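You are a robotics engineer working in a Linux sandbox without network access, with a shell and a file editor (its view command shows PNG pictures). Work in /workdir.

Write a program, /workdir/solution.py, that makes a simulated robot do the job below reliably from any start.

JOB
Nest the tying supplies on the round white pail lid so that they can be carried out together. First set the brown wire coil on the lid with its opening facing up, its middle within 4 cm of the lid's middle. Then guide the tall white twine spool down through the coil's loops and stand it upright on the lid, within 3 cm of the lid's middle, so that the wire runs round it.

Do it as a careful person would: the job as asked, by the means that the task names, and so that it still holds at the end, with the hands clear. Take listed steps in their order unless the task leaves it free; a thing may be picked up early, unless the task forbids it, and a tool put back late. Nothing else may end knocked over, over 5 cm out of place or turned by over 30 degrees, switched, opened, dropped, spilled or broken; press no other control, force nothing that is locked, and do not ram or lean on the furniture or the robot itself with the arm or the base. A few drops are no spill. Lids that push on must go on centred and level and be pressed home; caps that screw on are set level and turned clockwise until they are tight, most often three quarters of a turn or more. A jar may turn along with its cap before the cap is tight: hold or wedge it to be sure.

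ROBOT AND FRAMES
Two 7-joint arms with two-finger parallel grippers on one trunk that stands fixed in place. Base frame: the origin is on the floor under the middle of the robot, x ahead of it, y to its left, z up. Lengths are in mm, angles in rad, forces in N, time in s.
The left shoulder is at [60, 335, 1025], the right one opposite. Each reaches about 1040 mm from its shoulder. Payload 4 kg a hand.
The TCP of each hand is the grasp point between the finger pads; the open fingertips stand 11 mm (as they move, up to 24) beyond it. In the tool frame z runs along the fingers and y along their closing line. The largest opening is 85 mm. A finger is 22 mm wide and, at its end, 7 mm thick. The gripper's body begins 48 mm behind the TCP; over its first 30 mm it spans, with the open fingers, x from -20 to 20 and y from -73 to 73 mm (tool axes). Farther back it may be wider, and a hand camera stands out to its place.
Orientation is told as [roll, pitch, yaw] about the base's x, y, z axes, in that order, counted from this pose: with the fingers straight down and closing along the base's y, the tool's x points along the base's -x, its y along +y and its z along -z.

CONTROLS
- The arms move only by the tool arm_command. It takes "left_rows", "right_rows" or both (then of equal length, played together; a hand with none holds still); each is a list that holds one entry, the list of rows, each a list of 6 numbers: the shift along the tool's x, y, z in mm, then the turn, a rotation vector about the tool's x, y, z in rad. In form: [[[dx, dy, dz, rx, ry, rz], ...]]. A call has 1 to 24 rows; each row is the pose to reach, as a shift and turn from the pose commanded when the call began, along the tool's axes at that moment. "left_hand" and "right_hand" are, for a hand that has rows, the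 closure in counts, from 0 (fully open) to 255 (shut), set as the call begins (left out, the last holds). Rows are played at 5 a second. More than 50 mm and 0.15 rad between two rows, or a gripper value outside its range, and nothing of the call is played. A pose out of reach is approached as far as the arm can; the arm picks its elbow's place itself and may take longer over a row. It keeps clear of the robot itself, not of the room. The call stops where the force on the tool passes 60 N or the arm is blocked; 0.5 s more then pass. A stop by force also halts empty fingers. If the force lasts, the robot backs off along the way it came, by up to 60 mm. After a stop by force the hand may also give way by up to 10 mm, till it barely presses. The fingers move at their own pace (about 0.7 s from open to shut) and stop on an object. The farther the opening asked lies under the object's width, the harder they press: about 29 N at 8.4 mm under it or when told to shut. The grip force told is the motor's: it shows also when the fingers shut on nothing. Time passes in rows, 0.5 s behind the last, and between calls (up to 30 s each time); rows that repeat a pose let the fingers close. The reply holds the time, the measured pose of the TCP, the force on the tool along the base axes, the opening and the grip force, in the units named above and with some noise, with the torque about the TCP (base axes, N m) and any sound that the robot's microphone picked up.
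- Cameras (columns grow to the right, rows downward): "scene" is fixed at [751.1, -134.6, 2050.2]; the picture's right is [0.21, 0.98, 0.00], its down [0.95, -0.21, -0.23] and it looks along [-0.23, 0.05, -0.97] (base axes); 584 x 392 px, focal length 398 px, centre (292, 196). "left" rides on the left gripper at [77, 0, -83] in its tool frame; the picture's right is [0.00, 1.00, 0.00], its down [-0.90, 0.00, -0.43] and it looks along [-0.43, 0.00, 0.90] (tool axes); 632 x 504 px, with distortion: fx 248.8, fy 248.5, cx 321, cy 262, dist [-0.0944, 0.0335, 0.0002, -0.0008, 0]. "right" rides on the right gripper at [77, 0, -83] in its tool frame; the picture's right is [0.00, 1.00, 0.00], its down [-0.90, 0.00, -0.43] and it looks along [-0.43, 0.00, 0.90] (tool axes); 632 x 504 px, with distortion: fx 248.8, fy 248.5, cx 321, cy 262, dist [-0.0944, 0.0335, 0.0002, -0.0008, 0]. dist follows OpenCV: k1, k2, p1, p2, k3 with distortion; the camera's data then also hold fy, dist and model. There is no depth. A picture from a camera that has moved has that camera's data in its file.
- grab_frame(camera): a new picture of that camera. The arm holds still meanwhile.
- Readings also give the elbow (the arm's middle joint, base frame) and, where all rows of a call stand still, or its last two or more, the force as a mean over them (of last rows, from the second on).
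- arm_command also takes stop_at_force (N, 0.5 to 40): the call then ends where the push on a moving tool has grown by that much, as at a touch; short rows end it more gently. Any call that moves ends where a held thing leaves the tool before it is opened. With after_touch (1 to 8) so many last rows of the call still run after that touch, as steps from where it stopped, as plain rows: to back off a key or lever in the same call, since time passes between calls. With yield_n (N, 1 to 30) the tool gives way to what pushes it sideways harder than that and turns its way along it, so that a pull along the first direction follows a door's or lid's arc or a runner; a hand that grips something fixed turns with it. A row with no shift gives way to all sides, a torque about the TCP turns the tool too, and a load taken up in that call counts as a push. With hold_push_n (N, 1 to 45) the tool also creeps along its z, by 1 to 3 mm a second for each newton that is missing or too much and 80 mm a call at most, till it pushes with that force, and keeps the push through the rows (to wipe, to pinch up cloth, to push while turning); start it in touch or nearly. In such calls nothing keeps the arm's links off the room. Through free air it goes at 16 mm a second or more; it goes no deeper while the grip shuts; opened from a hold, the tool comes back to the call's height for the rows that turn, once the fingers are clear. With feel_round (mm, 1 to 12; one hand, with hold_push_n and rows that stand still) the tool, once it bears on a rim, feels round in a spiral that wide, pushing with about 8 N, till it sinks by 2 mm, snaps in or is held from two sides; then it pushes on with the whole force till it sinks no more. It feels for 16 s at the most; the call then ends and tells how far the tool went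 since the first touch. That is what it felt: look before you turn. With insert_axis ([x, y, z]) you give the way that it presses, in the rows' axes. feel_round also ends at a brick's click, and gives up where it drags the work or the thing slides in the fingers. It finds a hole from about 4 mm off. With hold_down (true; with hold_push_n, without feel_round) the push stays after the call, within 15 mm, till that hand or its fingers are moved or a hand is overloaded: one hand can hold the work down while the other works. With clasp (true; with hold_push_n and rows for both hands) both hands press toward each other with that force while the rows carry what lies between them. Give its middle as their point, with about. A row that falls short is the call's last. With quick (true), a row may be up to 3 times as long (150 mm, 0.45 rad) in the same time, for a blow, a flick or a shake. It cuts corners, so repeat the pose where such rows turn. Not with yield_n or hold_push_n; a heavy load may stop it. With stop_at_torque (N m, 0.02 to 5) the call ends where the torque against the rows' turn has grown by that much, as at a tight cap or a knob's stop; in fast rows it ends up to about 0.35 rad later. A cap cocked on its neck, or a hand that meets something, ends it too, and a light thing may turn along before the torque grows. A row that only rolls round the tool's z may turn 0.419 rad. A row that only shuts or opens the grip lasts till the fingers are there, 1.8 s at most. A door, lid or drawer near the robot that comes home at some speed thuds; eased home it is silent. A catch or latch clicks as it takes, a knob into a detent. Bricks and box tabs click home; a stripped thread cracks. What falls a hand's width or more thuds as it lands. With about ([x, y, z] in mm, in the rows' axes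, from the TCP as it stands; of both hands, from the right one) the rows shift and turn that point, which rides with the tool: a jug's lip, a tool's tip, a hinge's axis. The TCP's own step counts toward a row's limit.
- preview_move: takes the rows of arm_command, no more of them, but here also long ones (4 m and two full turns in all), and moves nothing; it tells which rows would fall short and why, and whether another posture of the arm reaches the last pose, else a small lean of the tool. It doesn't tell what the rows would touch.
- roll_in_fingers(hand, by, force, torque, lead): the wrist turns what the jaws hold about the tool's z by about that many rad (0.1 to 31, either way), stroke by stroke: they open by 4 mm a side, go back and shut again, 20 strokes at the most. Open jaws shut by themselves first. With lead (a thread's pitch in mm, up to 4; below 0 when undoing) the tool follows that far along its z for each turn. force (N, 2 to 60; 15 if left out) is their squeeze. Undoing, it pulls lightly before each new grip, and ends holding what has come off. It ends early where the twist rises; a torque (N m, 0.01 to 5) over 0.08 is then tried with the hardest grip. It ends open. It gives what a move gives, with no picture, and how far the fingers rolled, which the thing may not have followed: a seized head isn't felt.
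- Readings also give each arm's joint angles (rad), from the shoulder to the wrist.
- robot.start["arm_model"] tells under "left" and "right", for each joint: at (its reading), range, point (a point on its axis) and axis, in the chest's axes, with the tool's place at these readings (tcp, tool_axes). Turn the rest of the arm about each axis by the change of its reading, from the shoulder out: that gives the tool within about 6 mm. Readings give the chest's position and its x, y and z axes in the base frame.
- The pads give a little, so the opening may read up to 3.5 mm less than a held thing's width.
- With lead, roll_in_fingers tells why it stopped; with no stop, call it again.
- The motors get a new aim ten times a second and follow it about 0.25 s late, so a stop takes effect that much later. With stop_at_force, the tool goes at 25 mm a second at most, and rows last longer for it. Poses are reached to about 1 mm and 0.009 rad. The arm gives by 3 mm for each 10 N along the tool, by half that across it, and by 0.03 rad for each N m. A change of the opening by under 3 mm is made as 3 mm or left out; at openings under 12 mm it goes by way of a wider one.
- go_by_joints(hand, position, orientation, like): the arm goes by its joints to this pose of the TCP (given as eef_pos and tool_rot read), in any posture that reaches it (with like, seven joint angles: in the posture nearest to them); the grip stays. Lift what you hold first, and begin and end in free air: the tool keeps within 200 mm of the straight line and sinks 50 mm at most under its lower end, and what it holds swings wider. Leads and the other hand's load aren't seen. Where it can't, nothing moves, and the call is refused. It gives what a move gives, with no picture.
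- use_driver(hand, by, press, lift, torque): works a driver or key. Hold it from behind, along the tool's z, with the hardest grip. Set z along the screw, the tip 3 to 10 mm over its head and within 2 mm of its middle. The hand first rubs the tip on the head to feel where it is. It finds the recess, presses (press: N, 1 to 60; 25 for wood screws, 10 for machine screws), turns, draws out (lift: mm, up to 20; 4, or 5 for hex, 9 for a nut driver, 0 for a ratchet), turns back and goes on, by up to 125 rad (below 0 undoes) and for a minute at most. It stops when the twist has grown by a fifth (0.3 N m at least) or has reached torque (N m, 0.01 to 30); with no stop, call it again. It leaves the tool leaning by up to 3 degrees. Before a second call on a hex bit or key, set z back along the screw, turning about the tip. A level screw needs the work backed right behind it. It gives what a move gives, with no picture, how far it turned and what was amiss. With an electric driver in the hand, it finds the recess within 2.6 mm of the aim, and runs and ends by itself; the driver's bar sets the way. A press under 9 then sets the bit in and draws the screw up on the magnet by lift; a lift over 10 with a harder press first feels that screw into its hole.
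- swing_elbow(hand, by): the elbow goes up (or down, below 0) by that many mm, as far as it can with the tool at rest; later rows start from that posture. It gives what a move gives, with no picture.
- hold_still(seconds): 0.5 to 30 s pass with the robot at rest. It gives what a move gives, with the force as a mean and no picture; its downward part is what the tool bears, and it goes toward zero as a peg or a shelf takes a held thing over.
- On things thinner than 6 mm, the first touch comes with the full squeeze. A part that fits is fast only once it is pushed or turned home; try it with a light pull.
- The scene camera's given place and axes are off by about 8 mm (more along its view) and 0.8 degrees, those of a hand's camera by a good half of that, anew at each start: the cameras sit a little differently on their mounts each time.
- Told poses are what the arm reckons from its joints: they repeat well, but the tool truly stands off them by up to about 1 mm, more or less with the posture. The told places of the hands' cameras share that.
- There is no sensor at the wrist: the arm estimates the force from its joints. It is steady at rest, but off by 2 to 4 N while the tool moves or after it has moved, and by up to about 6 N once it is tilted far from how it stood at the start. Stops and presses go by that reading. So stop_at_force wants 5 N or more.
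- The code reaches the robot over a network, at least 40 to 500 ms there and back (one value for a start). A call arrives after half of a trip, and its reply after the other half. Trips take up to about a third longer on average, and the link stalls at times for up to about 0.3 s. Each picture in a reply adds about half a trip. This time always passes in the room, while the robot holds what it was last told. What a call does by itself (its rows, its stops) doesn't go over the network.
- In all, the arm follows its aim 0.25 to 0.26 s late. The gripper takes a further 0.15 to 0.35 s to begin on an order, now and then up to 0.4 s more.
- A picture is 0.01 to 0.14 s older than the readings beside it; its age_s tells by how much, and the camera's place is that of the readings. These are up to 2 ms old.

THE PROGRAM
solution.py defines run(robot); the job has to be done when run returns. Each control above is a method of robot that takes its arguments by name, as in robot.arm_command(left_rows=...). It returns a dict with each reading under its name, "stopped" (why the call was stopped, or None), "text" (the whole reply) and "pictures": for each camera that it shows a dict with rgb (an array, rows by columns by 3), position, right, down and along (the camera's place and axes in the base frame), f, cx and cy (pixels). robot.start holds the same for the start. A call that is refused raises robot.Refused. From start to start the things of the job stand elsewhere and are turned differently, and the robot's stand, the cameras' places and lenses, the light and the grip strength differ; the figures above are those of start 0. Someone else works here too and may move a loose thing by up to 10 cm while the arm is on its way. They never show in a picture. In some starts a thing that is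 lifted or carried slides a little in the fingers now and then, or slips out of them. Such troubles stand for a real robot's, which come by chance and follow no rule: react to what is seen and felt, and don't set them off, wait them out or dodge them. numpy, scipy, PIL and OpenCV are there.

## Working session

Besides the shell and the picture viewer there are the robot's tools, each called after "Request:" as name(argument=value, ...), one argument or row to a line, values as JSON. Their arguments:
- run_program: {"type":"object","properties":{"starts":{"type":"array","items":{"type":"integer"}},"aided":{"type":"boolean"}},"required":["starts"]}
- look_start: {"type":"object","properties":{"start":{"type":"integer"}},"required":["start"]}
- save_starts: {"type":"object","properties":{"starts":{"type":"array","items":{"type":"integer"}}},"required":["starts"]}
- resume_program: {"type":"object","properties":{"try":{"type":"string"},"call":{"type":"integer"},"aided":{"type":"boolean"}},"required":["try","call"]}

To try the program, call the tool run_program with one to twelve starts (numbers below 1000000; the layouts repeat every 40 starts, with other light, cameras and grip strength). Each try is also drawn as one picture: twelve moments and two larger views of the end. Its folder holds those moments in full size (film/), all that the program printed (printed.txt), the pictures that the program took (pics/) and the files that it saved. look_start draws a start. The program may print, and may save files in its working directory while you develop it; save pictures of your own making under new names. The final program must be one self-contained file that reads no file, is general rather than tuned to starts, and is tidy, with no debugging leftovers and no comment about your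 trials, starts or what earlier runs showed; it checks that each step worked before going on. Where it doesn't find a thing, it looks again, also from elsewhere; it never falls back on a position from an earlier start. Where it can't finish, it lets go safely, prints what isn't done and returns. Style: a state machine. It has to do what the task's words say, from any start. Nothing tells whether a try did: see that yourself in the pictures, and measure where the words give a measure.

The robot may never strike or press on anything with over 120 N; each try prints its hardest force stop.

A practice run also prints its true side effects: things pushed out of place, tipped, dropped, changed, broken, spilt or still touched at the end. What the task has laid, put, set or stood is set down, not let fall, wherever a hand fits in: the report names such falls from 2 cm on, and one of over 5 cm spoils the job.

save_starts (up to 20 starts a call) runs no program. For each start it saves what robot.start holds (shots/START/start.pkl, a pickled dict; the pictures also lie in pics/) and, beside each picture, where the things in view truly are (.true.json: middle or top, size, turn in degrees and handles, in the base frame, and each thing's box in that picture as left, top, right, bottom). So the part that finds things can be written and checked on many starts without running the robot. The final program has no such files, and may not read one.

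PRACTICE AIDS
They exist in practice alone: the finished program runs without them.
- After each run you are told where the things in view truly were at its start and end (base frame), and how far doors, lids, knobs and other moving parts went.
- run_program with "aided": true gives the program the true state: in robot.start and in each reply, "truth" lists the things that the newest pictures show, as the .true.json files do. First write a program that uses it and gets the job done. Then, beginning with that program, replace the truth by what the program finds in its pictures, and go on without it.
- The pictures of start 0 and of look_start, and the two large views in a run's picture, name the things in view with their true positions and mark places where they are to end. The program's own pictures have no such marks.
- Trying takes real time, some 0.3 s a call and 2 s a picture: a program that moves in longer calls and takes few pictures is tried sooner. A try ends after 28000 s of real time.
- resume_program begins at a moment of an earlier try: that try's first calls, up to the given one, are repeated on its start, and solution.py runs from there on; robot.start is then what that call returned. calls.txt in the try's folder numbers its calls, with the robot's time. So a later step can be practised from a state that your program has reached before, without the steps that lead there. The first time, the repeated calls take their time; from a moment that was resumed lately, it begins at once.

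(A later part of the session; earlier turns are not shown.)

```bash
cd /workdir && cat src/e_shapes.py src/f_hand.py src/g_plan.py
```

```text
def placed(pose, points):
    """Points of a thing in the base frame. A pose is the thing's origin, its lean about x and y, and its heading."""
    return points @ pose_axes(pose).T + pose[:3]


def pose_axes(pose):
    return Rotation.from_rotvec([pose[3], pose[4], 0]).as_matrix() @ turn("z", pose[5])


def lean_towards(axis):
    """The rotation vector that tips the vertical over onto an axis."""
    return unit(np.cross(UP, axis)) * np.arccos(np.clip(axis[2], -1, 1))


def circle(radius, height, count):
    angle = np.arange(count) * 2 * np.pi / count
    return np.stack([radius * np.cos(angle), radius * np.sin(angle), np.full(count, float(height))], -1)


def coil_wire(parts):
    """Points along the coil's loops at the given parts of each straight piece, their directions and loop numbers."""
    pieces = np.roll(COIL, -1, 1) - COIL
    points = COIL[:, :, None] + pieces[:, :, None] * np.array(parts)[:, None]
    return (points.reshape(-1, 3), np.repeat(unit(pieces).reshape(-1, 3), len(parts), 0),
            np.repeat(np.arange(4), 14 * len(parts)))


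def match_coil(view, pose, reach):
    """Pairs points of the coil's wire with the dark lines near them, within reach (mm)."""
    points, directions, loops = coil_wire([0.15, 0.38, 0.62, 0.85])
    pixels = view.project(placed(pose, points))
    normals = across(view.project(placed(pose, points + directions)) - pixels)
    scale = view.scale(placed(pose, points))
    half = np.maximum(WIRE * scale / 2, 0.7)
    dense, _, dense_loops = coil_wire(np.arange(12) / 12)
    gaps = np.linalg.norm(pixels[:, None] - view.project(placed(pose, dense)), axis=2)
    alone = np.where(loops[:, None] == dense_loops, np.inf, gaps).min(1) > 2.4 * half + 1

    def strip(image, at, normal, *steps):
        return np.mean([sample(image, at + normal * (s * half)[:, None, None]) for s in steps], 0)

    def beside(image, at, normal):
        return np.stack([strip(image, at, normal, side * (1.2 + 1 / half)) for side in (-1, 1)])

    def darkness(lines, normal):
        sides = beside(view.unlike_wire, lines, normal)
        return (sides.min(0) + sides.mean(0)) / 2 - strip(view.unlike_wire, lines, normal, -0.7, -0.25, 0.25, 0.7)

    found, good, seen = best_offsets(view, pixels, normals, np.maximum(reach * scale, 1.2), darkness, 0.12)
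    clear = alone & (beside(view.light, pixels[:, None], normals[:, None]).max((0, 2)) > -0.6)
    return points, found, normals, good & clear, seen & clear


def match_lid(view, pose, reach):
    """Pairs points of the lid's upper edge with the steps from white to darker near them."""
    points = circle(LID_RADIUS - 0.8, LID_HEIGHT, 90)
    pixels = view.project(placed(pose, points))
    normals = across(np.roll(pixels, -1, 0) - np.roll(pixels, 1, 0))
    normals *= np.sign(((view.project(placed(pose, points * [1.05, 1.05, 1])) - pixels) * normals).sum(1))[:, None]
    wall = ((view.project(placed(pose, points * [1, 1, 0])) - pixels) * normals).sum(1)
    wall = np.maximum(wall, 0)[:, None, None]

    def step(lines, normal):
        def drop(at):
            return sample(view.blue, at - 1.2 * normal) - sample(view.blue, at + 1.2 * normal)
        white = sample(view.pale, lines - 2.5 * normal) > PALE
        return (drop(lines) + drop(lines + wall * normal)) * white

    reach = np.maximum(reach * view.scale(placed(pose, points)), 1.5)
    found, good, seen = best_offsets(view, pixels, normals, reach, step, 0.2)
    return points, found, normals, good, seen


def match_spool(view, pose, reach):
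    """Pairs points of the spool's outline with the steps from pale to coloured near them."""
    skin = np.concatenate([circle(radius, height, 48) for radius, height in SPOOL_PROFILE])
    hull = cv2.convexHull(view.project(placed(pose, skin)).astype(np.float32), returnPoints=False).ravel()
    corners = skin[np.r_[hull, hull[0]]]
    marks = np.r_[0, np.cumsum(np.linalg.norm(np.diff(view.project(placed(pose, corners)), axis=0), axis=1))]
    points = np.stack([np.interp(np.arange(90) / 90 * marks[-1], marks, c) for c in corners.T], 1)
    pixels = view.project(placed(pose, points))
    normals = across(np.roll(pixels, -1, 0) - np.roll(pixels, 1, 0))
    normals *= np.sign(((pixels - pixels.mean(0)) * normals).sum(1))[:, None]

    def step(lines, normal):
        def drop(image):
            return sample(image, lines - 1.2 * normal) - sample(image, lines + 1.2 * normal)
        on_white = (sample(view.pale, lines + 3 * normal) > PALE) & (sample(view.light, lines + 3 * normal) > -0.2)
        edge = np.where(on_white, np.clip(-2 * drop(view.light), 0, 0.2), drop(view.cool) + 0.3 * np.abs(drop(view.blue)))
        return edge * (sample(view.pale, lines - 3 * normal) > PALE / 3)

    reach = np.maximum(reach * view.scale(placed(pose, points)), 1.5)
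    found, good, seen = best_offsets(view, pixels, normals, reach, step, 0.07)
    return points, found, normals, good, seen


Fit = namedtuple("Fit", "pose agreement support")
# How freely a fit may change each number of a pose.
SLIDING = np.array([50, 50, 0.05, 0.002, 0.002, 0.001])
TURNING = np.array([50, 50, 0.05, 0.002, 0.002, 0.3])
LOOSE = np.array([30, 30, 15, 0.1, 0.1, 0.2])
TUMBLING = np.array([30, 30, 4, 0.2, 0.2, 0.001])
# Changes of height and lean that get a fit out of matching the wrong loops of the coil.
JOLTS = np.array([[0, 0, z, x, y, 0] for z in (0, -14, 14) for x, y in ((0, 0), (0.15, 0), (-0.15, 0), (0, 0.15), (0, -0.15))])


def fit(view, match, pose, spread=SLIDING, reaches=(14, 10, 7, 5, 3, 2.5)):
    """Adjusts a pose to the picture. agreement is the share of the visible outline that fits, support its points."""
    change = np.zeros(6)
    for reach in reaches:
        points, found, normals, good, seen = match(view, pose + change, reach)

        def residuals(values):
            return ((view.project(placed(pose + values, points)) - found) * normals).sum(1)[good]

        soft = max(0.8, 0.3 * reach * float(view.scale(pose[:3])))
        change = solve(residuals, change, np.zeros(6), spread, soft)
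    points = placed(pose + change, points)
    misses = np.abs(((view.project(points) - found) * normals).sum(1))
    fitting = good & (misses < np.maximum(1.0, 1.5 * view.scale(points)))
    expected = fitting | (seen & (sample(view.doubtful, view.project(points)) == 0))
    return Fit(pose + change, fitting.sum() / max(expected.sum(), 1), fitting.sum())


def floor_grid(area, step, height):
    """Points [row, column] over an area (x from, x to, y from, y to) at a height."""
    x, y = np.meshgrid(np.arange(area[0], area[1], step), np.arange(area[2], area[3], step), indexing="ij")
    return np.stack([x, y, np.full(x.shape, float(height))], -1)


def peaks(score, count, apart):
    """Indices of the highest separate peaks of a map."""
    tops = np.argwhere(score == ndimage.maximum_filter(score, apart))
    return [tuple(top) for top in tops[np.argsort(-score[tuple(tops.T)])[:count]]]


def whiteness(view):
    """From +1 on white and grey things to -1 on coloured or dark ones; 0 where nothing can be seen."""
    white = np.minimum((view.pale - PALE) / 0.1, (view.light + 0.7) / 0.2)
    return np.clip(white, -1, 1) * view.usable


def guess_lid(view, area):
    """Likely poses of the lid: white inside its circle and not white round it."""
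    places, white = floor_grid(area, 8, BENCH_Z), whiteness(view)
    rings = [(circle(50, LID_HEIGHT, 6), 0.3), (circle(90, LID_HEIGHT, 20), 1), (circle(120, LID_HEIGHT / 2, 20), -1)]
    score = sum(weight * sample(white, view.project(places[:, :, None] + ring)).mean(2) for ring, weight in rings)
    return [np.r_[places[peak], 0, 0, 0] for peak in peaks(score, 3, 9)]


def barrel_score(view, white, one_end, other_end):
    """How well white fills the spool's outline between the middles of its round ends, and ends there."""
    a, b = view.project(one_end), view.project(other_end)
    along = unit(b - a + 1e-6)
    score = 0
    for centre, point, outward in ((a, one_end, -along), (b, other_end, along), ((a + b) / 2, one_end, None)):
        radius = SPOOL_RADIUS * view.scale(point)[..., None]
        for angle in (-1.57, 1.57) if outward is None else (-1.57, -0.8, 0, 0.8, 1.57):
            ray = across(along) * np.sin(angle) + (0 if outward is None else outward * np.cos(angle))
            score = score + sample(white, centre + 0.65 * radius * ray) - sample(white, centre + 1.35 * radius * ray)
    return score


def guess_spool(view, area, base=BENCH_Z):
    """Likely poses of the spool standing at a height."""
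    places = floor_grid(area, 7, base)
    score = barrel_score(view, whiteness(view), places + 40 * UP, places + 140 * UP)
    return [np.r_[places[peak], 0, 0, 0] for peak in peaks(score, 4, 7)]


def spool_pose(middle, axis):
    return np.r_[middle - SPOOL_HEIGHT / 2 * axis, lean_towards(axis)[:2], 0]


def guess_fallen_spool(view, area, base=BENCH_Z):
    """Likely poses of the spool lying or leaning at a height."""
    places, white, guesses = floor_grid(area, 9, base), whiteness(view), []
    for lean, count, round_to in ((np.pi / 2, 12, np.pi), (0.6, 12, 2 * np.pi)):
        axes = turn("z", np.arange(count) * round_to / count) @ turn("y", lean) @ UP
        middles = places + (SPOOL_HEIGHT / 2 * np.cos(lean) + SPOOL_RADIUS * np.sin(lean) ** 2) * UP
        score = np.array([barrel_score(view, white, middles - 50 * axis, middles + 50 * axis) for axis in axes])
        guesses += [spool_pose(middles[row, column], axes[i]) for i, row, column in peaks(score, 2, 5)]
    return guesses


def guess_coil(view, area, base=BENCH_Z):
    """Likely poses of the coil standing at a height: thin dark lines wherever its wire would show."""
    step, border = 4, 40
    wide = np.array(area) + step * border * np.array([-1, 1, -1, 1])
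    width = int(np.clip(2.5 * WIRE * view.focal[0] / (view.position[2] - base - 60), 5, 17)) | 1
    closed = cv2.morphologyEx(view.light, cv2.MORPH_CLOSE, np.ones((width, width), np.uint8))
    lines = np.clip((closed - view.light - 0.06) / 0.2, 0, 1)
    lines = cv2.GaussianBlur(cv2.dilate(lines, np.ones((width // 3, width // 3), np.uint8)), (0, 0), width / 7)
    lines = (lines - 0.8 * cv2.GaussianBlur(lines, (0, 0), 2 * width)) * view.usable
    layers = [sample(lines, view.project(floor_grid(wide, step, base + 3 + 7 * i))) for i in range(21)]
    rows, columns = (n - 2 * border for n in layers[0].shape)
    wire = coil_wire([0.25, 0.75])[0]
    headings = np.radians(np.arange(0, 360, 4))
    score = np.zeros((len(headings), rows, columns), np.float32)
    for total, heading in zip(score, headings):
        for x, y, z in wire @ turn("z", heading).T:
            row, column = border + round(x / step), border + round(y / step)
            total += layers[round((z - 3) / 7)][row:row + rows, column:column + columns]
    places = floor_grid(area, step, base)
    return [np.r_[places[row, column], 0, 0, headings[i]] for i, row, column in peaks(score, 5, 9)]


def quality(found):
    return found.agreement * found.support


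def best_fit(view, match, guesses, spread=SLIDING):
    return max((fit(view, match, guess, spread) for guess in guesses), key=quality)


def lean_of(pose):
    return float(np.hypot(pose[3], pose[4]))


def apart(one, other):
    return float(np.linalg.norm(one[:2] - other[:2]))


def around(point, distance):
    return point[0] - distance, point[0] + distance, point[1] - distance, point[1] + distance


def inside(point, area):
    return area[0] < point[0] < area[1] and area[2] < point[1] < area[3]


CAMERA_AT = np.array([77.0, 0.0, -83.0])
CAMERA_AXES = np.array([[0.0, 1.0, 0.0], [-0.9026, 0.0, -0.4305], [-0.4305, 0.0, 0.9026]])
MOUNT_SPREAD = np.array([5, 5, 8, 0.007, 0.007, 0.007])
# Straight pieces of the open gripper's outline as its camera sees it: both ends in tool axes, for the +y half.
GRIPPER_OUTLINE = np.array([
    [-7.0, 40.9, -29.5, -7.9, 41.4, 1.6], [-2.6, 40.7, 4.0, 7.4, 41.2, 5.1],
    [9.8, 54.0, -10.8, 9.8, 54.1, -27.3], [14.5, 51.7, -33.5, 14.7, 53.4, -35.7],
    [8.9, 60.3, -35.1, 10.7, 63.7, -38.3], [14.5, 66.1, -38.7, 14.5, 68.7, -39.5],
    [14.6, 69.9, -40.5, 14.9, 71.1, -45.1], [14.7, 70.9, -47.3, 14.9, 69.6, -56.3],
    [-5.5, 29.7, -51.3, -3.2, 41.0, -37.9], [9.6, 17.1, -53.6, 10.0, 20.0, -55.3],
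    [9.7, 20.9, -55.9, 9.7, 23.2, -58.3], [11.7, 8.5, -51.8, 12.5, 14.1, -52.2],
    [12.3, 2.2, -53.5, 12.4, 6.3, -52.5]]).reshape(-1, 2, 3)
MIRROR = np.array([1, -1, 1])


def tool_to_camera(points, mount):
    return (points - CAMERA_AT) @ CAMERA_AXES.T @ Rotation.from_rotvec(mount[3:]).as_matrix().T + mount[:3]


def find_mount(view, expected):
    """Fits how a hand's camera sits to the outline of the open gripper in its picture."""
    brightness = view.rgb[..., :2].mean(2)
    first, last = GRIPPER_OUTLINE[:, 0], GRIPPER_OUTLINE[:, 1]
    half = np.concatenate([first + part * (last - first) for part in np.linspace(0, 1, 4)])
    directions = np.tile(unit(last - first), (4, 1))
    points, directions = np.r_[half, half * MIRROR], np.r_[directions, -directions * MIRROR]

    def outline(mount):
        pixels = view.lens_project(tool_to_camera(points, mount))
        return pixels, across(view.lens_project(tool_to_camera(points + directions, mount)) - pixels)

    def rise(pixels, normals):
        return sample(brightness, pixels + normals) - sample(brightness, pixels - normals)

    def refined(mount):
        for reach in (8, 6, 4, 3, 2, 2):
            pixels, normals = outline(mount)
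            found, good, seen = best_offsets(view, pixels, normals, np.full(len(pixels), reach), rise, 8)

            def residuals(values):
                return ((outline(values)[0] - found) * normals).sum(1)[good]

            mount = solve(residuals, mount, expected, MOUNT_SPREAD, max(0.6, reach / 4))
        support = (np.abs(residuals(mount)) < 0.8).sum()
        return Fit(mount, support / (seen.sum() + 10), support)

    sideways, forward = np.arange(-17.5, 17.6, 1.25), np.arange(-30.6, 30.7, 1.8)
    shifts = box(sideways, sideways, forward).reshape(len(sideways), len(sideways), -1, 3) + expected[:3]
    pixels = view.lens_project(tool_to_camera(points[::3], np.zeros(6)) + shifts[..., None, :])
    normals = 4 * outline(np.zeros(6))[1][::3]
    inner, outer = sample(brightness, pixels - normals), sample(brightness, pixels + normals)
    score = ((np.clip((outer - inner) / (outer + inner + 20), 0, 0.3) - 0.12) * (inner > 0) * (outer > 0)).sum(-1)
    return max((refined(np.r_[shifts[peak], 0, 0, 0]) for peak in peaks(score, 4, 5)), key=lambda f: f.agreement)


def hide_gripper(view, mount, opening):
    """Marks the part of a hand's picture that its own gripper fills."""
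    pad, ahead = opening / 2, 13 * (1 - (min(opening, 85) / 85) ** 2)
    finger = box([-11, 11], [pad - 1, pad + 13], [-38 + ahead, 9 + ahead])
    links = np.r_[box([-8, 16], [pad, pad + 30], [-34 + ahead]), box([-8, 16], [20, 74], [-60, -80])]
    for part in (finger, finger * MIRROR, links, links * MIRROR, box([-13, 13], [-26, 26], [-51, -75])):
        pixels = view.lens_project(tool_to_camera(part, mount))
        hull = cv2.convexHull(np.clip(pixels, -3000, 3000).astype(np.int32))
        cv2.fillConvexPoly(view.usable, hull, 0)
        cv2.polylines(view.usable, [hull], True, 0, 10)


def hide_arm(view, arm):
    """Marks the part of a picture that an arm covers."""
    tcp, _, joints, _ = arm.kin.forward(arm.joints[None])
    chain = np.r_[joints[0, [0, 1, 3, 5]], tcp - 40 * arm.rot[:, 2]]
    balls = np.concatenate([np.linspace(a, b, 14) for a, b in zip(chain, chain[1:])])
    for pixel, scale in zip(view.project(balls), view.scale(balls)):
        if np.abs(pixel).max() < 2000:
            cv2.circle(view.usable, (int(pixel[0]), int(pixel[1])), int(min(55 * scale, 300)), 0, -1)


class Hand(Arm):
    """An arm with its camera."""

    def __init__(self, robot, side):
        super().__init__(robot, side)
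        self.outward = 1 if side == "left" else -1
        picture = robot.start["pictures"][side]
        told_at = self.rot.T @ (np.array(picture["position"]) - self.position)
        self.told_mount = np.r_[CAMERA_AXES @ (CAMERA_AT - told_at), 0, 0, 0]
        self.mount, self.mount_agreement = self.told_mount, 0.45
        self.view_of(picture)

    def view_of(self, picture):
        if self.opening > 84 and self.mount_agreement < 0.65:
            found = find_mount(View(picture), self.told_mount)
            if found.agreement > self.mount_agreement:
                self.mount, self.mount_agreement = found.pose, found.agreement
        view = View(picture, self.mount - self.told_mount)
        hide_gripper(view, self.mount, self.opening)
        return view

    def look(self):
        return self.view_of(self.robot.grab_frame(camera=self.side)["pictures"][self.side])


TRAVEL_Z = 1150.0
STANDOFF = 120.0
# Boxes round the gripper's knuckles, its body and its camera: middle and half size in tool axes.
HAND_BOXES = np.array([[[0, 0, -63], [20, 73, 15]], [[0, 0, -170], [45, 60, 92]], [[73, 0, -100], [28, 20, 26]]], float)

Grip = namedtuple("Grip", "offset axes")
Plan = namedtuple("Plan", "grip swing joints")


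def leaning(azimuth, tilt):
    """Tool axes with the fingers tilted from straight down towards an azimuth, and the camera on top."""
    return turn("z", azimuth) @ turn("y", -np.asarray(tilt)) @ turn("z", np.pi) @ TOOL_DOWN


def holding(grip, place, axes):
    """The tool pose for a grip on a thing with that place and those axes."""
    return place + apply(axes, grip.offset), axes @ grip.axes


def grip_on(pose, position, rot):
    """The grip that a tool pose has on a thing."""
    return Grip(pose_axes(pose).T @ (position - pose[:3]), pose_axes(pose).T @ rot)


def held_pose(grip, position, rot):
    """The pose of the thing that a tool holds with a grip."""
    axes = rot @ grip.axes.T
    lean = lean_towards(axes[:, 2])
    level = Rotation.from_rotvec(-lean).as_matrix() @ axes
    return np.r_[position - axes @ grip.offset, lean[:2], np.arctan2(level[1, 0], level[0, 0])]


def backed(position, rot, distance=STANDOFF):
    return position - distance * rot[..., 2], rot


def raised(arm, position, rot):
    """The pose brought up to travelling height and towards the shoulder. Far out, the wrist leans back as well."""
    rise = np.maximum(TRAVEL_Z - position[..., 2:], 0)
    inward = (arm.kin.shoulder - position + arm.kin.wrist_length * rot[..., 2]) * [1, 1, 0]
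    lean = np.clip((np.linalg.norm(inward, axis=-1, keepdims=True) - 650) / 300, 0, 0.45)
    leant = Rotation.from_rotvec(lean * np.cross(UP, unit(inward))).as_matrix() @ rot
    return position + rise * (UP + 0.5 * unit(inward)), leant


def way_up(arm):
    """Poses that bring a hand straight up and on to travelling height, leaning it no more than its joints need."""
    x, y, pull = grid([0, -0.3, 0.3], [0, -0.3, 0.3], [1.0, 0.0, -0.6])
    rot = Rotation.from_rotvec(np.stack([x, y, 0 * x], 1)).as_matrix() @ arm.rot
    way = raised(arm, arm.position, arm.rot)[0] - arm.position
    position = arm.position + way * np.stack([pull, pull, np.ones(len(pull))], 1)
    room, _ = arm.kin.ease([(position, rot)], arm.joints)
    best = np.argmax(np.minimum(room, 0.1) - 0.1 * np.hypot(x, y) + 0.01 * pull)
    return [(arm.position + max(way[2] - 100, 1) * UP, arm.rot), (position[best], rot[best])]


def hand_clearance(position, rot, points):
    """For each tool pose, the least distance between the points and the hand behind its fingers."""
    local = (points - position[:, None]) @ rot
    return np.min([np.linalg.norm(np.maximum(np.abs(local - middle) - half, 0), axis=2).min(1)
                   for middle, half in HAND_BOXES], 0)


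def lookouts(arm, target, azimuth, tilt, distance):
    """The best few poses, with their joints, from which the hand's camera looks at a target about that way."""
    aside, steeper, farther = grid(np.radians(np.arange(-60, 61, 15)), np.radians(np.arange(-20, 11, 5)),
                                   np.arange(0, 121, 30))
    rot = leaning(azimuth + aside, tilt + steeper)
    position = target - apply(rot, np.array([55, 0, CAMERA_AT[2]]) + (distance + farther)[:, None] * UP)
    room, joints = arm.kin.ease([(position, rot)])
    merit = np.minimum(room, 0.3) - 0.2 * np.abs(aside) - 0.5 * np.abs(steeper) - farther / 1500
    usable = np.flatnonzero((room > 0) & (position[:, 2] > TRAVEL_Z - 30))
    return [(position[i], rot[i], joints[i]) for i in usable[np.argsort(-merit[usable])][:40:8]]


def make_plan(arm, load, goal, obstacles, grip=None):
    """Chooses how to grip a load (unless the grip is given) and how far to turn it on its way to the goal."""
    grips, merits = load.grips() if grip is None else (Grip(grip.offset[None], grip.axes[None]), np.zeros(1))
    for failed in load.failed_grips:
        merits = merits - 0.15 * (np.linalg.norm(grips.axes - failed.axes, axis=(1, 2)) < 0.2)
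    index, swing = grid(np.arange(len(merits)), load.swings)
    grips = Grip(grips.offset[index], grips.axes[index])
    way = load.route(goal, swing)
    taken = holding(grips, load.pose[:3], pose_axes(load.pose))
    set_down = holding(grips, goal, way[-1][1])
    path = [taken, *(holding(grips, *stage) for stage in way), set_down, backed(*set_down)]
    if grip is None:
        path = [raised(arm, *backed(*taken)), backed(*taken)] + path
    room, joints = arm.kin.ease(path, None if grip is None else arm.joints)
    clearance = np.min([hand_clearance(*pose, obstacles) for pose in path], 0)
    merit = (np.minimum(room, 0.35) + np.minimum(clearance - load.wanted_clearance, 0) / 100 + merits[index]
             - 0.03 * np.abs(swing) - load.risk(way, obstacles))
    feasible = (room > 0) & (clearance > 8)
    best = np.argmax(merit + 10 * feasible)
    return Plan(Grip(grips.offset[best], grips.axes[best]), swing[best], joints[best]) if feasible[best] else None
```

```bash
cd /workdir && cat src/h_things.py; cat devlog.py; cat lg.sh; ls runs | tail -30
```

```text
class Thing:
    """A thing of the job. Its pose is the latest that was seen."""

    def __init__(self):
        self.pose, self.covers, self.failed_grips, self.is_set_down = None, [], [], False

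    @property
    def middle(self):
        return self.pose[:3]

    def draw(self, view, mask):
        pixels = view.project(placed(self.pose, self.skin))
        if np.abs(pixels).max() < 3000:
            outline = cv2.convexHull(pixels.astype(np.int32))
            cv2.fillConvexPoly(mask, outline, 1)
            cv2.polylines(mask, [outline], True, 1, 5)

    def glimpse(self, view, area):
        """Takes the likeliest place in a distant picture as the place to look at first."""
        self.pose = best_fit(view, self.match, self.guess(view, area)).pose

    def see(self, view, area, lid):
        """Searches an area of the bench, and the lid if it lies there. True if the thing was found."""
        view.doubt(self.covers)
        guesses = self.guess(view, area)
        if lid is not None and lid is not self and inside(lid.pose, area):
            guesses += self.guess_on(view, lid)
        return self.accept(self.settle(view, guesses))

    def guess_on(self, view, lid):
        return self.guess(view, around(lid.pose, 90), LID_TOP)

    def see_again(self, view, lid):
        """Looks where the thing was, then round that place. True if it was found."""
        view.doubt(self.covers)
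        found = self.settle(view, [self.pose])
        if found.agreement > 0.7 and apart(found.pose, self.pose) < 10 and self.accept(found, self.confirming_support):
            return True
        return self.see(view, around(self.pose, 140), lid) or self.accept(found)

    def settle(self, view, guesses):
        return best_fit(view, self.match, guesses)

    def accept(self, found, least_support=None):
        trusted = found.agreement > self.least_agreement and found.support >= (least_support or self.least_support)
        if trusted:
            self.pose = found.pose
        return trusted


class Lid(Thing):
    name = "lid"
    match, guess = staticmethod(match_lid), staticmethod(guess_lid)
    skin = circle(LID_RADIUS, LID_HEIGHT, 30)
    least_agreement, least_support, confirming_support = 0.6, 30, 30

    @property
    def middle(self):
        return np.r_[self.pose[:2], LID_TOP]


class Coil(Thing):
    name = "coil"
    match, guess = staticmethod(match_coil), staticmethod(guess_coil)
    skin = coil_wire([0.0, 0.5])[0]
    least_agreement, least_support, confirming_support = 0.6, 40, 25
    closure, last_look = 100, 72.0
    gripped_width, least_width = (3.0, 14.0), 3.0
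    carry_z = LID_TOP + 40
    swings = np.radians(np.arange(-180, 181, 15))
    legs = [slice(0, 7)]
    tolerance, wanted_clearance = 25.0, 50.0

    def draw(self, view, mask):
        loops = view.project(placed(self.pose, COIL))
        if np.abs(loops).max() < 3000:
            cv2.polylines(mask, list(loops.round().astype(np.int32)), True, 1, int(WIRE * view.scale(self.pose[:3]) + 4))

    def glimpse(self, view, area):
        self.pose = self.guess(view, area)[0]

    def settle(self, view, guesses):
        """The best fit: level on the bench or the lid, or else leaning on the lid's edge."""
        found = best_fit(view, match_coil, guesses, LOOSE)
        if found.agreement < 0.9:
            starts = [found.pose, found.pose + [0, 0, 0, 0, 0, np.pi]]
            found = best_fit(view, match_coil, [start + jolt for start in starts for jolt in JOLTS], LOOSE)
        for base in (BENCH_Z, LID_TOP):
            if lean_of(found.pose) < 0.06 and abs(found.pose[2] - base) < 10:
                return fit(view, match_coil, np.r_[found.pose[:2], base, 0, 0, found.pose[5]], TURNING)
        return found

    def see_held(self, view):
        """Measures the pose in the fingers, starting from the expected one."""
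        view.doubt(self.covers)
        found = fit(view, match_coil, self.pose, LOOSE)
        if found.agreement < 0.9:
            starts = [self.pose, *guess_coil(view, around(self.pose, 110), self.pose[2])[:2]]
            found = best_fit(view, match_coil, [start + jolt for start in starts for jolt in JOLTS], LOOSE)
        return self.accept(found)

    def grips(self):
        """Pinches of the coil's low side that keep the hand off the wire, and their merits.

        The coil hangs level while two loops lie between the fingers, so deep pinches are best."""
        place, depth, lean, flip = grid([7, 8.5, 9.5, 10.5, 11.5, 12.5, 14], [4, 14, 24],
                                        np.radians(np.arange(-45, 46, 7.5)), [1, -1])
        offset, axes = coil_grip(place, depth, lean, flip)
        clearance = hand_clearance(offset, axes, coil_wire(np.arange(8) / 8)[0])
        merits = -0.1 * np.abs(place - 10.5) - 0.1 * np.abs(lean) + depth / 120 + np.minimum(clearance - 6, 0) / 20
        free = clearance > 4
        return Grip(offset[free], axes[free]), merits[free]

    def route(self, goal, swing):
        """Places and axes on the way from just above where it lies to over a goal, turning by swing."""
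        start, heading = self.pose[:2], self.pose[5]
        return [(np.r_[start + part * (goal[:2] - start), self.carry_z], turn("z", heading + part * swing))
                for part in np.linspace(0, 1, 7)]

    def risk(self, way, obstacles):
        """Grows as the coil swings out towards the back of the bench or comes near an obstacle."""
        outlines = [place + COIL[0] @ axes.transpose(0, 2, 1) for place, axes in way]
        depths = np.array([outline[..., 0].max(1) - place[0] for outline, (place, _) in zip(outlines, way)])
        swung_out = (depths - np.linspace(depths[0], LID_RADIUS, len(way))).max(0)
        low = obstacles[obstacles[:, 2] < self.carry_z + COIL_HEIGHT, :2]
        gap = np.min([np.linalg.norm(outline[:, :, None, :2] - low, axis=3).min((1, 2), initial=100)
                      for outline in outlines[1:]], 0)
        return (swung_out + np.maximum(depths[-1] - LID_RADIUS, 0)) / 250 + np.maximum(40 - gap, 0) / 50


class Spool(Thing):
    name = "spool"
    match = staticmethod(match_spool)
    skin = np.concatenate([circle(radius, height, 12) for radius, height in SPOOL_PROFILE])
    least_agreement, least_support, confirming_support = 0.55, 45, 45
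    closure, last_look = 0, 60.0
    gripped_width, least_width = (77.5, 83.5), 62.0
    carry_z = LID_TOP + COIL_HEIGHT + 38
    swings = np.radians(np.arange(-180, 181, 15))
    legs = [slice(0, 6), slice(6, 7), slice(7, 9)]
    tolerance, wanted_clearance = 22.0, 25.0

    def __init__(self, coil):
        super().__init__()
        self.coil = coil

    @property
    def middle(self):
        return placed(self.pose, SPOOL_HEIGHT / 2 * UP)

    @staticmethod
    def guess(view, area, base=BENCH_Z):
        return guess_spool(view, area, base) + guess_fallen_spool(view, area, base)

    def guess_on(self, view, lid):
        """White on white gives no hint, so places all round the lid's middle are tried."""
        standing = [np.r_[lid.middle + offset, 0, 0, 0] for offset in box([-24, 0, 24], [-24, 0, 24], [0])]
        leaning_out = [np.r_[lid.middle + 8 * UP, lean[:2], 0] for lean in circle(0.55, 0, 14)]
        return super().guess_on(view, lid) + standing + leaning_out

    def glimpse(self, view, area):
        self.pose = best_fit(view, match_spool, guess_spool(view, area)).pose

    def settle(self, view, guesses):
        """The best fit: standing, or else fallen over with its top at either end."""
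        fits = [fit(view, match_spool, guess * [1, 1, 1, 0, 0, 1]) for guess in guesses if lean_of(guess) < FALLEN]
        fallen = [guess for guess in guesses if lean_of(guess) >= FALLEN]
        fallen += [spool_pose(placed(guess, SPOOL_HEIGHT / 2 * UP), -pose_axes(guess)[:, 2])
                   for guess in fallen if lean_of(guess) > 1.2]
        for guess in fallen:
            found = fit(view, match_spool, guess, TUMBLING)
            fits.append(found._replace(agreement=0.85 * found.agreement * (lean_of(found.pose) >= FALLEN)))
        return max(fits, key=quality)

    def see_held(self, view):
        """The fingers centre the spool, and it stays as they took it."""
        return True

    def grips(self):
        """Slanted grips from all sides, or from above if it has fallen, and their merits.

        Each goes as far down the barrel as the palm allows, since the tapered top gives a poor hold."""
        azimuth, tilt, roll = grid(np.radians(np.arange(-180, 180, 15)), np.radians(np.arange(30, 91, 10)), [0, np.pi])
        axes = leaning(azimuth - self.pose[5], tilt) @ turn("z", roll)
        height = np.max([z - (PALM - radius * np.sin(tilt)) / np.maximum(np.cos(tilt), 0.01)
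                         for radius, z in SPOOL_PROFILE], 0).clip(110)
        camera_up, rolled, fingers_up = (pose_axes(self.pose) @ axes)[:, 2].T
        free = (np.abs(rolled) < 0.35) & (camera_up > -0.7) & (fingers_up < -0.3)
        merits = -height / 100 + 0.1 * tilt - 0.3 * np.abs(rolled) + 0.3 * np.minimum(camera_up, 0) - roll / 10
        return Grip(height[free, None] * UP, axes[free]), merits[free]

    def route(self, goal, swing):
        """Legs that bring it upright, low over the bench to the coil, up beside that and over its rim."""
        start, lean = self.middle[:2], lean_of(self.pose)
        low = max(BENCH_Z + 28, self.pose[2] - SPOOL_RADIUS * np.sin(lean))
        near = start + (goal[:2] - start) * np.clip((apart(start, self.coil.pose) - 225) / (apart(start, goal) + 1), 0, 1)
        righting = [(np.r_[start + left * (self.pose[:2] - start), low + SPOOL_RADIUS * np.sin(left * lean)], left)
                    for left in np.linspace(1, 0, 4)]
        high = self.carry_z if min(apart(start, self.coil.pose), apart(goal, self.coil.pose)) < 200 else low
        places = [np.r_[(start + near) / 2, low], np.r_[near, low], np.r_[near, high],
                  np.r_[(near + goal[:2]) / 2, high], np.r_[goal[:2], high]]
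        parts = [0, 0.25, 0.5, 0.75, 0.9, 1, 1, 1, 1] if lean >= FALLEN else [0, 0, 0, 0, 0.25, 0.5, 0.7, 0.85, 1]
        return [(place, turn("z", part * swing) @ pose_axes(self.pose * [0, 0, 0, left, left, 1]))
                for (place, left), part in zip(righting + [(place, 0) for place in places], parts)]

    def risk(self, way, obstacles):
        return 0


# ---- development logging (not part of the final program)
np.set_printoptions(suppress=True, precision=1, linewidth=200)
_LOG = {}


def _log(*a):
    print(*a, file=_LOG["f"], flush=True)


def _ps(p):
    return "None" if p is None else f"({p[0]:.0f},{p[1]:.0f},{p[2]:.0f} l{np.degrees(lean_of(p)):.0f} h{np.degrees(wrap(p[5])):.0f})"


class _Proxy:
    def __init__(self, robot):
        self._r, self.start, self.Refused, self.n = robot, robot.start, robot.Refused, 0

    def __getattr__(self, name):
        def call(**kw):
            self.n += 1
            try:
                r = getattr(self._r, name)(**kw)
            except self.Refused as e:
                _log(f"    #{self.n} {name} REFUSED", str(e)[:200])
                raise
            side = kw.get("hand") or kw.get("camera") or ("left" if "left_rows" in kw else "right")
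            if name == "grab_frame":
                _LOG["pic"] = r["pictures"][side]
                _LOG["truth"] = {t["name"].split()[-1]: t for t in r.get("truth") or [] if t["name"] in ("wire coil", "pail lid", "twine spool")}
                _log(f"    #{self.n} look {side}", *[f"{k}:{np.array(t['centre'])} y{t['yaw']:.0f} t{t['tilt']}" for k, t in _LOG["truth"].items()])
            else:
                extra = [l[:110] for l in r["text"].split("\n") if not l.startswith(("left_", "right_", "chest", "t:", "stopped")) and "joints allow" not in l]
                _log(f"    #{self.n} {name[:5]} {side} t{r['t']:.0f}", np.array(r[side + "_eef_pos"]), "w", r[side + "_gripper_width"], "F", np.array(r[side + "_ft_force"]),
                     (r["stopped"] or "")[:75], extra or "")
            return r
        return call


def _patch():
    import pickle
    shots = []
    for n in [n for n in vars(Job) if n in _STATES]:
        def w(f):
            def g(self):
                _log(f.__name__.upper(), self.load.name, self.worker.side)
                return f(self)
            g.__name__ = f.__name__
            return g
        setattr(Job, n, w(getattr(Job, n)))
    acc = Thing.accept

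    def accept(self, found, *a):
        ok = acc(self, found, *a)
        _log(f"      see {self.name} {_ps(found.pose)} a{found.agreement:.2f} s{found.support}", "" if ok else "NO")
        return ok
    Thing.accept = accept
    lk = Job.look

    def look(self, hand):
        v = lk(self, hand)
        o = self.other(hand)
        shots.append(dict(n=self.robot.n, cam=hand.side, pic=_LOG["pic"], mount=hand.mount - hand.told_mount, truth=_LOG["truth"], opening=hand.opening,
                          usable=v.usable > .5, tool=(hand.position, hand.rot), other=(o.position, o.rot, o.opening), poses={t.name: t.pose for t in (self.lid, self.coil, self.spool)}))
        pickle.dump(shots, open("tr.pkl", "wb"))
        return v
    Job.look = look
    mp = make_plan

    def plan(arm, load, *a):
        p = mp(arm, load, *a)
        _log("      plan", None if p is None else (p.grip.offset, p.grip.axes[:, 2], round(np.degrees(p.swing)), p.joints))
        return p
    globals()["make_plan"] = plan


_STATES = "survey find_lid find_spool find_load choose_grip approach back_off pick_up carry align set_down recover check give_up".split()


def run(robot):
    _LOG["f"] = open("log.txt", "w")
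    if not _LOG.get("patched"):
        _patch()
        _LOG["patched"] = True
    Job(_Proxy(robot)).run()


_FAULTS = {}
_run = run


def run(robot):
    """dev only: faults made by the harness, keyed by the coil's true x"""
    key = [int(t["centre"][0]) for t in robot.start.get("truth", []) if t["name"] == "wire coil"]
    fault = _FAULTS.get(key[0]) if key else None
    if fault:
        kind, *arg = fault
        done = []
        if kind == "drop":
            name, offset, speed = arg
            al = Job.align

            def align(self):
                if self.load.name == name and not done:
                    done.append(1)
                    h = self.worker
                    o = np.array(offset, float)
                    v = np.array(speed, float)
                    h.shift(o - 3 * v)
                    h.command(h.rows([(h.position + v * k, h.rot) for k in range(1, 5)]), 0 if name == "spool" else 100)
                    h.shift(50 * UP)
                    h.grip(255)
                    _log("      FAULT", fault)
                return al(self)
            Job.align = align
        if kind == "moved":
            cg = Job.choose_grip

            def choose_grip(self):
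                for name, when, offset in arg:
                    if self.load.name == when and (name, when) not in done:
                        done.append((name, when))
                        t = getattr(self, name)
                        t.pose = t.pose + np.r_[offset[:2], 0, 0, 0, offset[2]]
                        _log("      FAULT", name, offset)
                return cg(self)
            Job.choose_grip = choose_grip
    _run(robot)
#!/bin/bash
# lg.sh run from to : compact log between call numbers
sed 's/  */ /g; s/F \[[^]]*\]//; s/\. / /g; s/\.\]/]/g; s/\[ /[/g; s/ lid:[^t]*t0//' /workdir/runs/$1/log.txt | awk -v a=$2 -v b=$3 '/^ #/{n=substr($1,2)+0} n>=a&&n<=b' | cut -c1-${4:-150}
013_start24
013_start25
013_start26
013_start27
013_start28
013_start29
013_start3
013_start44
013_start53
014_start0
014_start15
015_start0
015_start24
015_start26
015_start27
015_start4
015_start53
016_start12
016_start2
016_start24
016_start26
016_start27
016_start4
016_start53
017_start11
017_start14
017_start17
017_start20
017_start23
017_start9
```

```bash
cd /workdir && ./lg.sh 017_start11 36 90 170; ls runs/017_start11 runs/017_start11/pics; grep -h FAULT runs/017_*/log.txt
```

```text
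 #36 look left coil:[508 -53 957] y-80 t0 spool:[398 305 947] y140 t0
 see spool (399,305,860 l0 h-0) a0.96 s86 
CHOOSE_GRIP spool left
 plan (array([0 , 0 , 132.1]), array([0.3, -0.4, -0.9]), 0, array([-0.7, -0.1, -0.1, 1.8, -0.5, 1.6, 1.7]))
APPROACH spool left
 #37 go_by left t128 [348.2 341.8 1149.8] w 85.0  
 #38 arm_c left t130 [370.1 356.1 1096.2] w 85.0  
 #39 look left coil:[508 -53 957] y-80 t0 spool:[398 305 947] y140 t0
 see spool (397,306,860 l0 h-0) a0.73 s66 
 #40 arm_c left t132 [382.4 332 1044.3] w 85.0  
 #41 look left coil:[508 -53 957] y-80 t0 spool:[398 305 947] y140 t0
 see spool (397,306,860 l0 h0) a0.70 s63 
 #42 arm_c left t137 [397 305.9 991.7] w 85.0  
PICK_UP spool left
 #43 arm_c left t138 [396.9 305.9 992.1] w 80.1  
 #44 arm_c left t140 [396.4 306.7 1020.6] w 80.1  
CARRY spool left
 #45 look right coil:[508 -53 957] y-80 t0 spool:[397 306 976] y140 t0
 see lid (506,-55,860 l0 h0) a0.96 s65 
 plan (array([0 , 0 , 132.1]), array([0.3, -0.4, -0.9]), 0, array([-0.5, 0 , -0.1, 2.1, -0.6, 1.1, 1.8]))
 #46 arm_c left t144 [442.3 158.6 1020.5] w 80.1  
 #47 arm_c left t146 [441.4 160.5 1201 ] w 80.1  
 #48 arm_c left t150 [507.2 -54.9 1201.2] w 80.1  
ALIGN spool left
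 #49 arm_c left t151 [507.2 -54.9 1201.5] w 80.1  
 #50 arm_c left t153 [507.3 -54.8 1201.4] w 85.0  ['heard: thud']
 #51 arm_c left t155 [506.7 -55.2 1251.9] w 85.0  
 #52 arm_c left t157 [506.8 -55 1251.7] w 0.0  
 FAULT ('drop', 'spool', (0, 0, 0), (0, 0, 0))
RECOVER spool left
 #53 arm_c left t159 [506.9 -54.9 1251.7] w 0.0  
 #54 arm_c left t161 [506.8 -55 1251.7] w 84.7  
 #55 arm_c left t164 [476.9 -3.1 1355.2] w 84.7  
CHECK spool left
 #56 go_by left t170 [398 225.3 1125.5] w 84.7  
 #57 look right coil:[483 -96 945] y-66 t8 spool:[515 -125 924] y-175 t87
 see lid (511,-49,860 l0 h0) a0.85 s57 
 see coil (492,-90,873 l8 h-66) a0.85 s117 
 #58 look left coil:[483 -96 945] y-66 t8 spool:[515 -125 924] y-175 t87
 see lid (512,-46,860 l0 h0) a0.99 s69 
 see coil (492,-92,875 l8 h-66) a0.97 s129 
FIND_SPOOL coil left
 #59 go_by right t183 [326.1 -167.2 1134 ] w 84.7  
 #60 look right coil:[483 -96 945] y-66 t8 spool:[515 -125 924] y-175 t87
 see spool (434,-62,860 l0 h-0) a1.00 s37 NO
 #61 go_by right t190 [440.6 -258 1134.1] w 84.7  
 #62 look right coil:[483 -96 945] y-66 t8 spool:[515 -125 924] y-175 t87
 see spool (532,-16,930 l56 h-0) a0.81 s38 NO
 #63 go_by right t198 [311.2 -201.4 1126.1] w 84.7  
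 #64 look right coil:[483 -96 945] y-66 t8 spool:[515 -125 924] y-175 t87
 see spool (505,-51,891 l31 h-0) a0.85 s35 NO
 #65 go_by left t206 [310.9 201 1125.5] w 84.7  
 #66 look left coil:[483 -96 945] y-66 t8 spool:[515 -125 924] y-175 t87
 see spool (522,-65,890 l28 h0) a0.77 s36 NO
 #67 go_by right t210 [497.4 -186.6 1133.7] w 84.7  
 #68 look right coil:[483 -96 945] y-66 t8 spool:[515 -125 924] y-175 t87
 see spool (541,-99,860 l0 h0) a1.00 s23 NO
 #69 go_by left t213 [497.8 186.1 1134.2] w 84.7  
 #70 look left coil:[483 -96 945] y-66 t8 spool:[515 -125 924] y-175 t87
 see spool (541,34,860 l0 h0) a0.70 s35 NO
 #71 go_by right t217 [309.3 -348.5 1140.3] w 84.7  
 #72 look right coil:[483 -96 945] y-66 t8 spool:[515 -125 924] y-175 t87
 see spool (328,-443,874 l43 h-0) a0.29 s29 NO
 #73 go_by right t220 [487.7 -350.2 1134.2] w 84.7  
 #74 look right coil:[483 -96 945] y-66 t8 spool:[515 -125 924] y-175 t87
 see spool (892,-375,870 l38 h0) a0.37 s39 NO
 #75 go_by left t223 [309.4 348.4 1141.1] w 84.7  
 #76 look left coil:[483 -96 945] y-66 t8 spool:[515 -125 924] y-175 t87
 see spool (264,411,871 l35 h0) a0.26 s28 NO
 #77 go_by left t226 [487.6 350 1133.5] w 84.7  
 #78 look left coil:[483 -96 945] y-66 t8 spool:[515 -125 924] y-175 t87
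 see spool (821,198,900 l63 h-0) a0.34 s36 NO
 #79 go_by right t230 [320.1 -501.5 1125.8] w 84.7  
 #80 look right coil:[483 -96 945] y-66 t8 spool:[515 -125 924] y-175 t87
 see spool (346,-702,875 l30 h-0) a0.31 s33 NO
 #81 go_by right t233 [504.9 -516.4 1134.1] w 84.7  
 #82 look right coil:[483 -96 945] y-66 t8 spool:[515 -125 924] y-175 t87
 see spool (957,-680,898 l140 h0) a0.33 s35 NO
 #83 go_by left t236 [320.3 501 1125.7] w 84.7  
 #84 look left coil:[483 -96 945] y-66 t8 spool:[515 -125 924] y-175 t87
 see spool (602,795,873 l35 h0) a0.31 s20 NO
 #85 go_by left t239 [503.8 516.7 1134 ] w 84.7  
 #86 look left coil:[483 -96 945] y-66 t8 spool:[515 -125 924] y-175 t87
 see spool (813,671,895 l94 h-0) a0.43 s46 NO
GIVE_UP coil left
runs/017_start11:
calls.txt
film
film.png
log.txt
pics
printed.txt
solution.py
tr.pkl

runs/017_start11/pics:
000_left.json
000_left.png
000_right.json
000_right.png
000_scene.json
000_scene.png
003_left.json
003_left.png
006_left.json
006_left.png
009_right.json
009_right.png
015_right.json
015_right.png
017_right.json
017_right.png
024_left.json
024_left.png
027_left.json
027_left.png
038_left.json
038_left.png
041_left.json
041_left.png
045_left.json
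045_left.png
051_left.json
051_left.png
055_left.json
055_left.png
057_left.json
057_left.png
062_right.json
062_right.png
077_right.json
077_right.png
078_left.json
078_left.png
081_right.json
081_right.png
084_right.json
084_right.png
086_right.json
086_right.png
089_left.json
089_left.png
091_right.json
091_right.png
093_left.json
093_left.png
095_right.json
095_right.png
098_right.json
098_right.png
100_left.json
100_left.png
102_left.json
102_left.png
105_right.json
105_right.png
107_right.json
107_right.png
109_left.json
109_left.png
111_left.json
111_left.png
      FAULT ('drop', 'spool', (0, 0, 0), (0, 0, 0))
      FAULT ('drop', 'spool', (0, 40, 0), (0, -20, 0))
      FAULT ('drop', 'coil', (-30, -90, 0), (0, 15, 0))
      FAULT coil (70, -70, 0.5)
      FAULT lid (-60, 80, 0)
      FAULT spool (60, -80, 0)
      FAULT ('drop', 'spool', (0, 150, 0), (0, -20, 0))
      FAULT ('drop', 'spool', (0, 330, 0), (0, -20, 0))
```

```bash
cd /workdir && cat show.py; ./lg.sh 017_start9 42 80 150
```

```text
# show.py run n1 n2 ... -> a.png (cropped to option), with model overlays off
import sys,pickle,cv2,numpy as np
TR={r['n']:r for r in pickle.load(open(f'runs/{sys.argv[1]}/tr.pkl','rb'))}
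ims=[]
for n in map(int,sys.argv[2:]):
    im=np.asarray(TR[n]['pic']['rgb'])[:,:,2::-1].copy(); cv2.putText(im,str(n),(5,490),0,.8,(0,255,0),2); ims.append(im)
c=min(3,len(ims))
while len(ims)%c: ims.append(ims[0]*0)
cv2.imwrite('a.png',np.vstack([np.hstack(ims[k:k+c]) for k in range(0,len(ims),c)]))
 #42 arm_c left t112 [548.2 231.4 1200.6] w 78.8  
 #43 arm_c left t115 [477.7 15.8 1199.6] w 78.8  
ALIGN spool left
 #44 arm_c left t119 [479 406.5 1198.9] w 78.8  
 #45 arm_c left t120 [478.4 325.9 1199 ] w 85.2  ['heard: thud']
 #46 arm_c left t121 [478.5 326.5 1248.7] w 85.2  
 #47 arm_c left t124 [478.9 326.3 1248.5] w 0.0  
 FAULT ('drop', 'spool', (0, 330, 0), (0, -20, 0))
RECOVER spool left
 #48 arm_c left t125 [478.9 326.3 1248.6] w 0.0  
 #49 arm_c left t127 [478.9 326.3 1248.5] w 85.2  
 #50 arm_c left t130 [399.2 280 1325.8] w 85.2  
CHECK spool left
 #51 go_by left t140 [369.1 296.9 1125.2] w 85.2  
 #52 look right coil:[479 17 957] y-64 t0 spool:[481 365 948] y125 t0
 see lid (479,16,860 l0 h0) a1.00 s70 
 see coil (479,17,884 l0 h-65) a0.87 s138 
FIND_LOAD spool left
 #53 go_by left t149 [318.7 328 1140.7] w 85.2  
 #54 look left coil:[479 17 957] y-64 t0 spool:[481 365 948] y125 t0
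 see spool (483,367,860 l0 h-0) a0.89 s80 
CHOOSE_GRIP spool left
 plan (array([0 , 0 , 131.5]), array([0.4, 0.7, -0.6]), -30, array([0.9, 0 , 0.2, 1.8, 0.8, 1.5, -1.9]))
APPROACH spool left
 #55 go_by left t158 [408.8 315.1 1149.8] w 85.2  
 #56 arm_c left t160 [438.2 287.3 1068.5] w 85.2  
 #57 look left coil:[479 17 957] y-64 t0 spool:[481 365 948] y125 t0
 see spool (481,366,860 l0 h-0) a0.73 s66 
 #58 arm_c left t161 [457.9 327.3 1030.9] w 85.2  
 #59 look left coil:[479 17 957] y-64 t0 spool:[481 365 948] y125 t0
 see spool (472,437,861 l26 h-0) a0.64 s68 
BACK_OFF spool left
 #60 arm_c left t163 [458.2 326.8 1030.9] w 85.2  
 #61 arm_c left t166 [412.1 247.5 1109 ] w 85.2  
 #62 arm_c left t167 [398.6 263.7 1150.1] w 85.2  
FIND_LOAD spool left
 #63 go_by left t174 [317 396.4 1140.3] w 85.2  
 #64 look left coil:[479 17 957] y-64 t0 spool:[481 365 948] y125 t0
 see spool (483,365,860 l0 h0) a0.86 s77 
CHOOSE_GRIP spool left
 plan (array([0 , 0 , 132.8]), array([0.5, 0.5, -0.8]), -15, array([0.7, -0.2, 0.1, 1.9, 0.7, 1.3, -1.6]))
APPROACH spool left
 #65 go_by left t182 [403.1 329.2 1150.3] w 85.2  
 #66 arm_c left t184 [429.1 310.4 1084.5] w 85.2  
 #67 look left coil:[479 17 957] y-64 t0 spool:[481 365 948] y125 t0
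 see spool (481,366,860 l0 h-0) a0.87 s78 
 #68 arm_c left t185 [455.2 340.3 1038.2] w 85.2  
 #69 look left coil:[479 17 957] y-64 t0 spool:[481 365 948] y125 t0
 see spool (480,364,860 l0 h-0) a0.73 s66 
 #70 arm_c left t186 [451.9 336.4 1039.6] w 85.2  
 #71 arm_c left t190 [480 364.9 992.4] w 85.2  
PICK_UP spool left
 #72 arm_c left t191 [480.1 364.8 993 ] w 79.2  
 #73 arm_c left t193 [480.2 364.5 1020.6] w 78.8  
CARRY spool left
 #74 look right coil:[479 17 957] y-64 t0 spool:[481 365 972] y126 t0
 see lid (479,17,860 l0 h0) a1.00 s69 
 plan (array([0 , 0 , 132.8]), array([0.5, 0.5, -0.8]), -15, array([0.5, 0.1, 0.1, 2.1, 0.9, 0.8, -1.7]))
 #75 arm_c left t195 [480 242.5 1021.2] w 78.8  
 #76 arm_c left t198 [479.8 243.6 1201.5] w 78.8  
 #77 arm_c left t201 [478.7 15.9 1200.6] w 78.8  
ALIGN spool left
 #78 look right coil:[479 17 957] y-64 t0 spool:[480 17 1143] y111 t0
 see lid (479,17,860 l0 h0) a1.00 s65 
SET_DOWN spool left
 #79 arm_c left t208 [478.6 16.8 1044.3] w 78.8  
 #80 arm_c left t210 [478.9 16.8 1029.5] w 78.8  stopped in row 7 (left hand): the force on the tool changed by as much as w 
```

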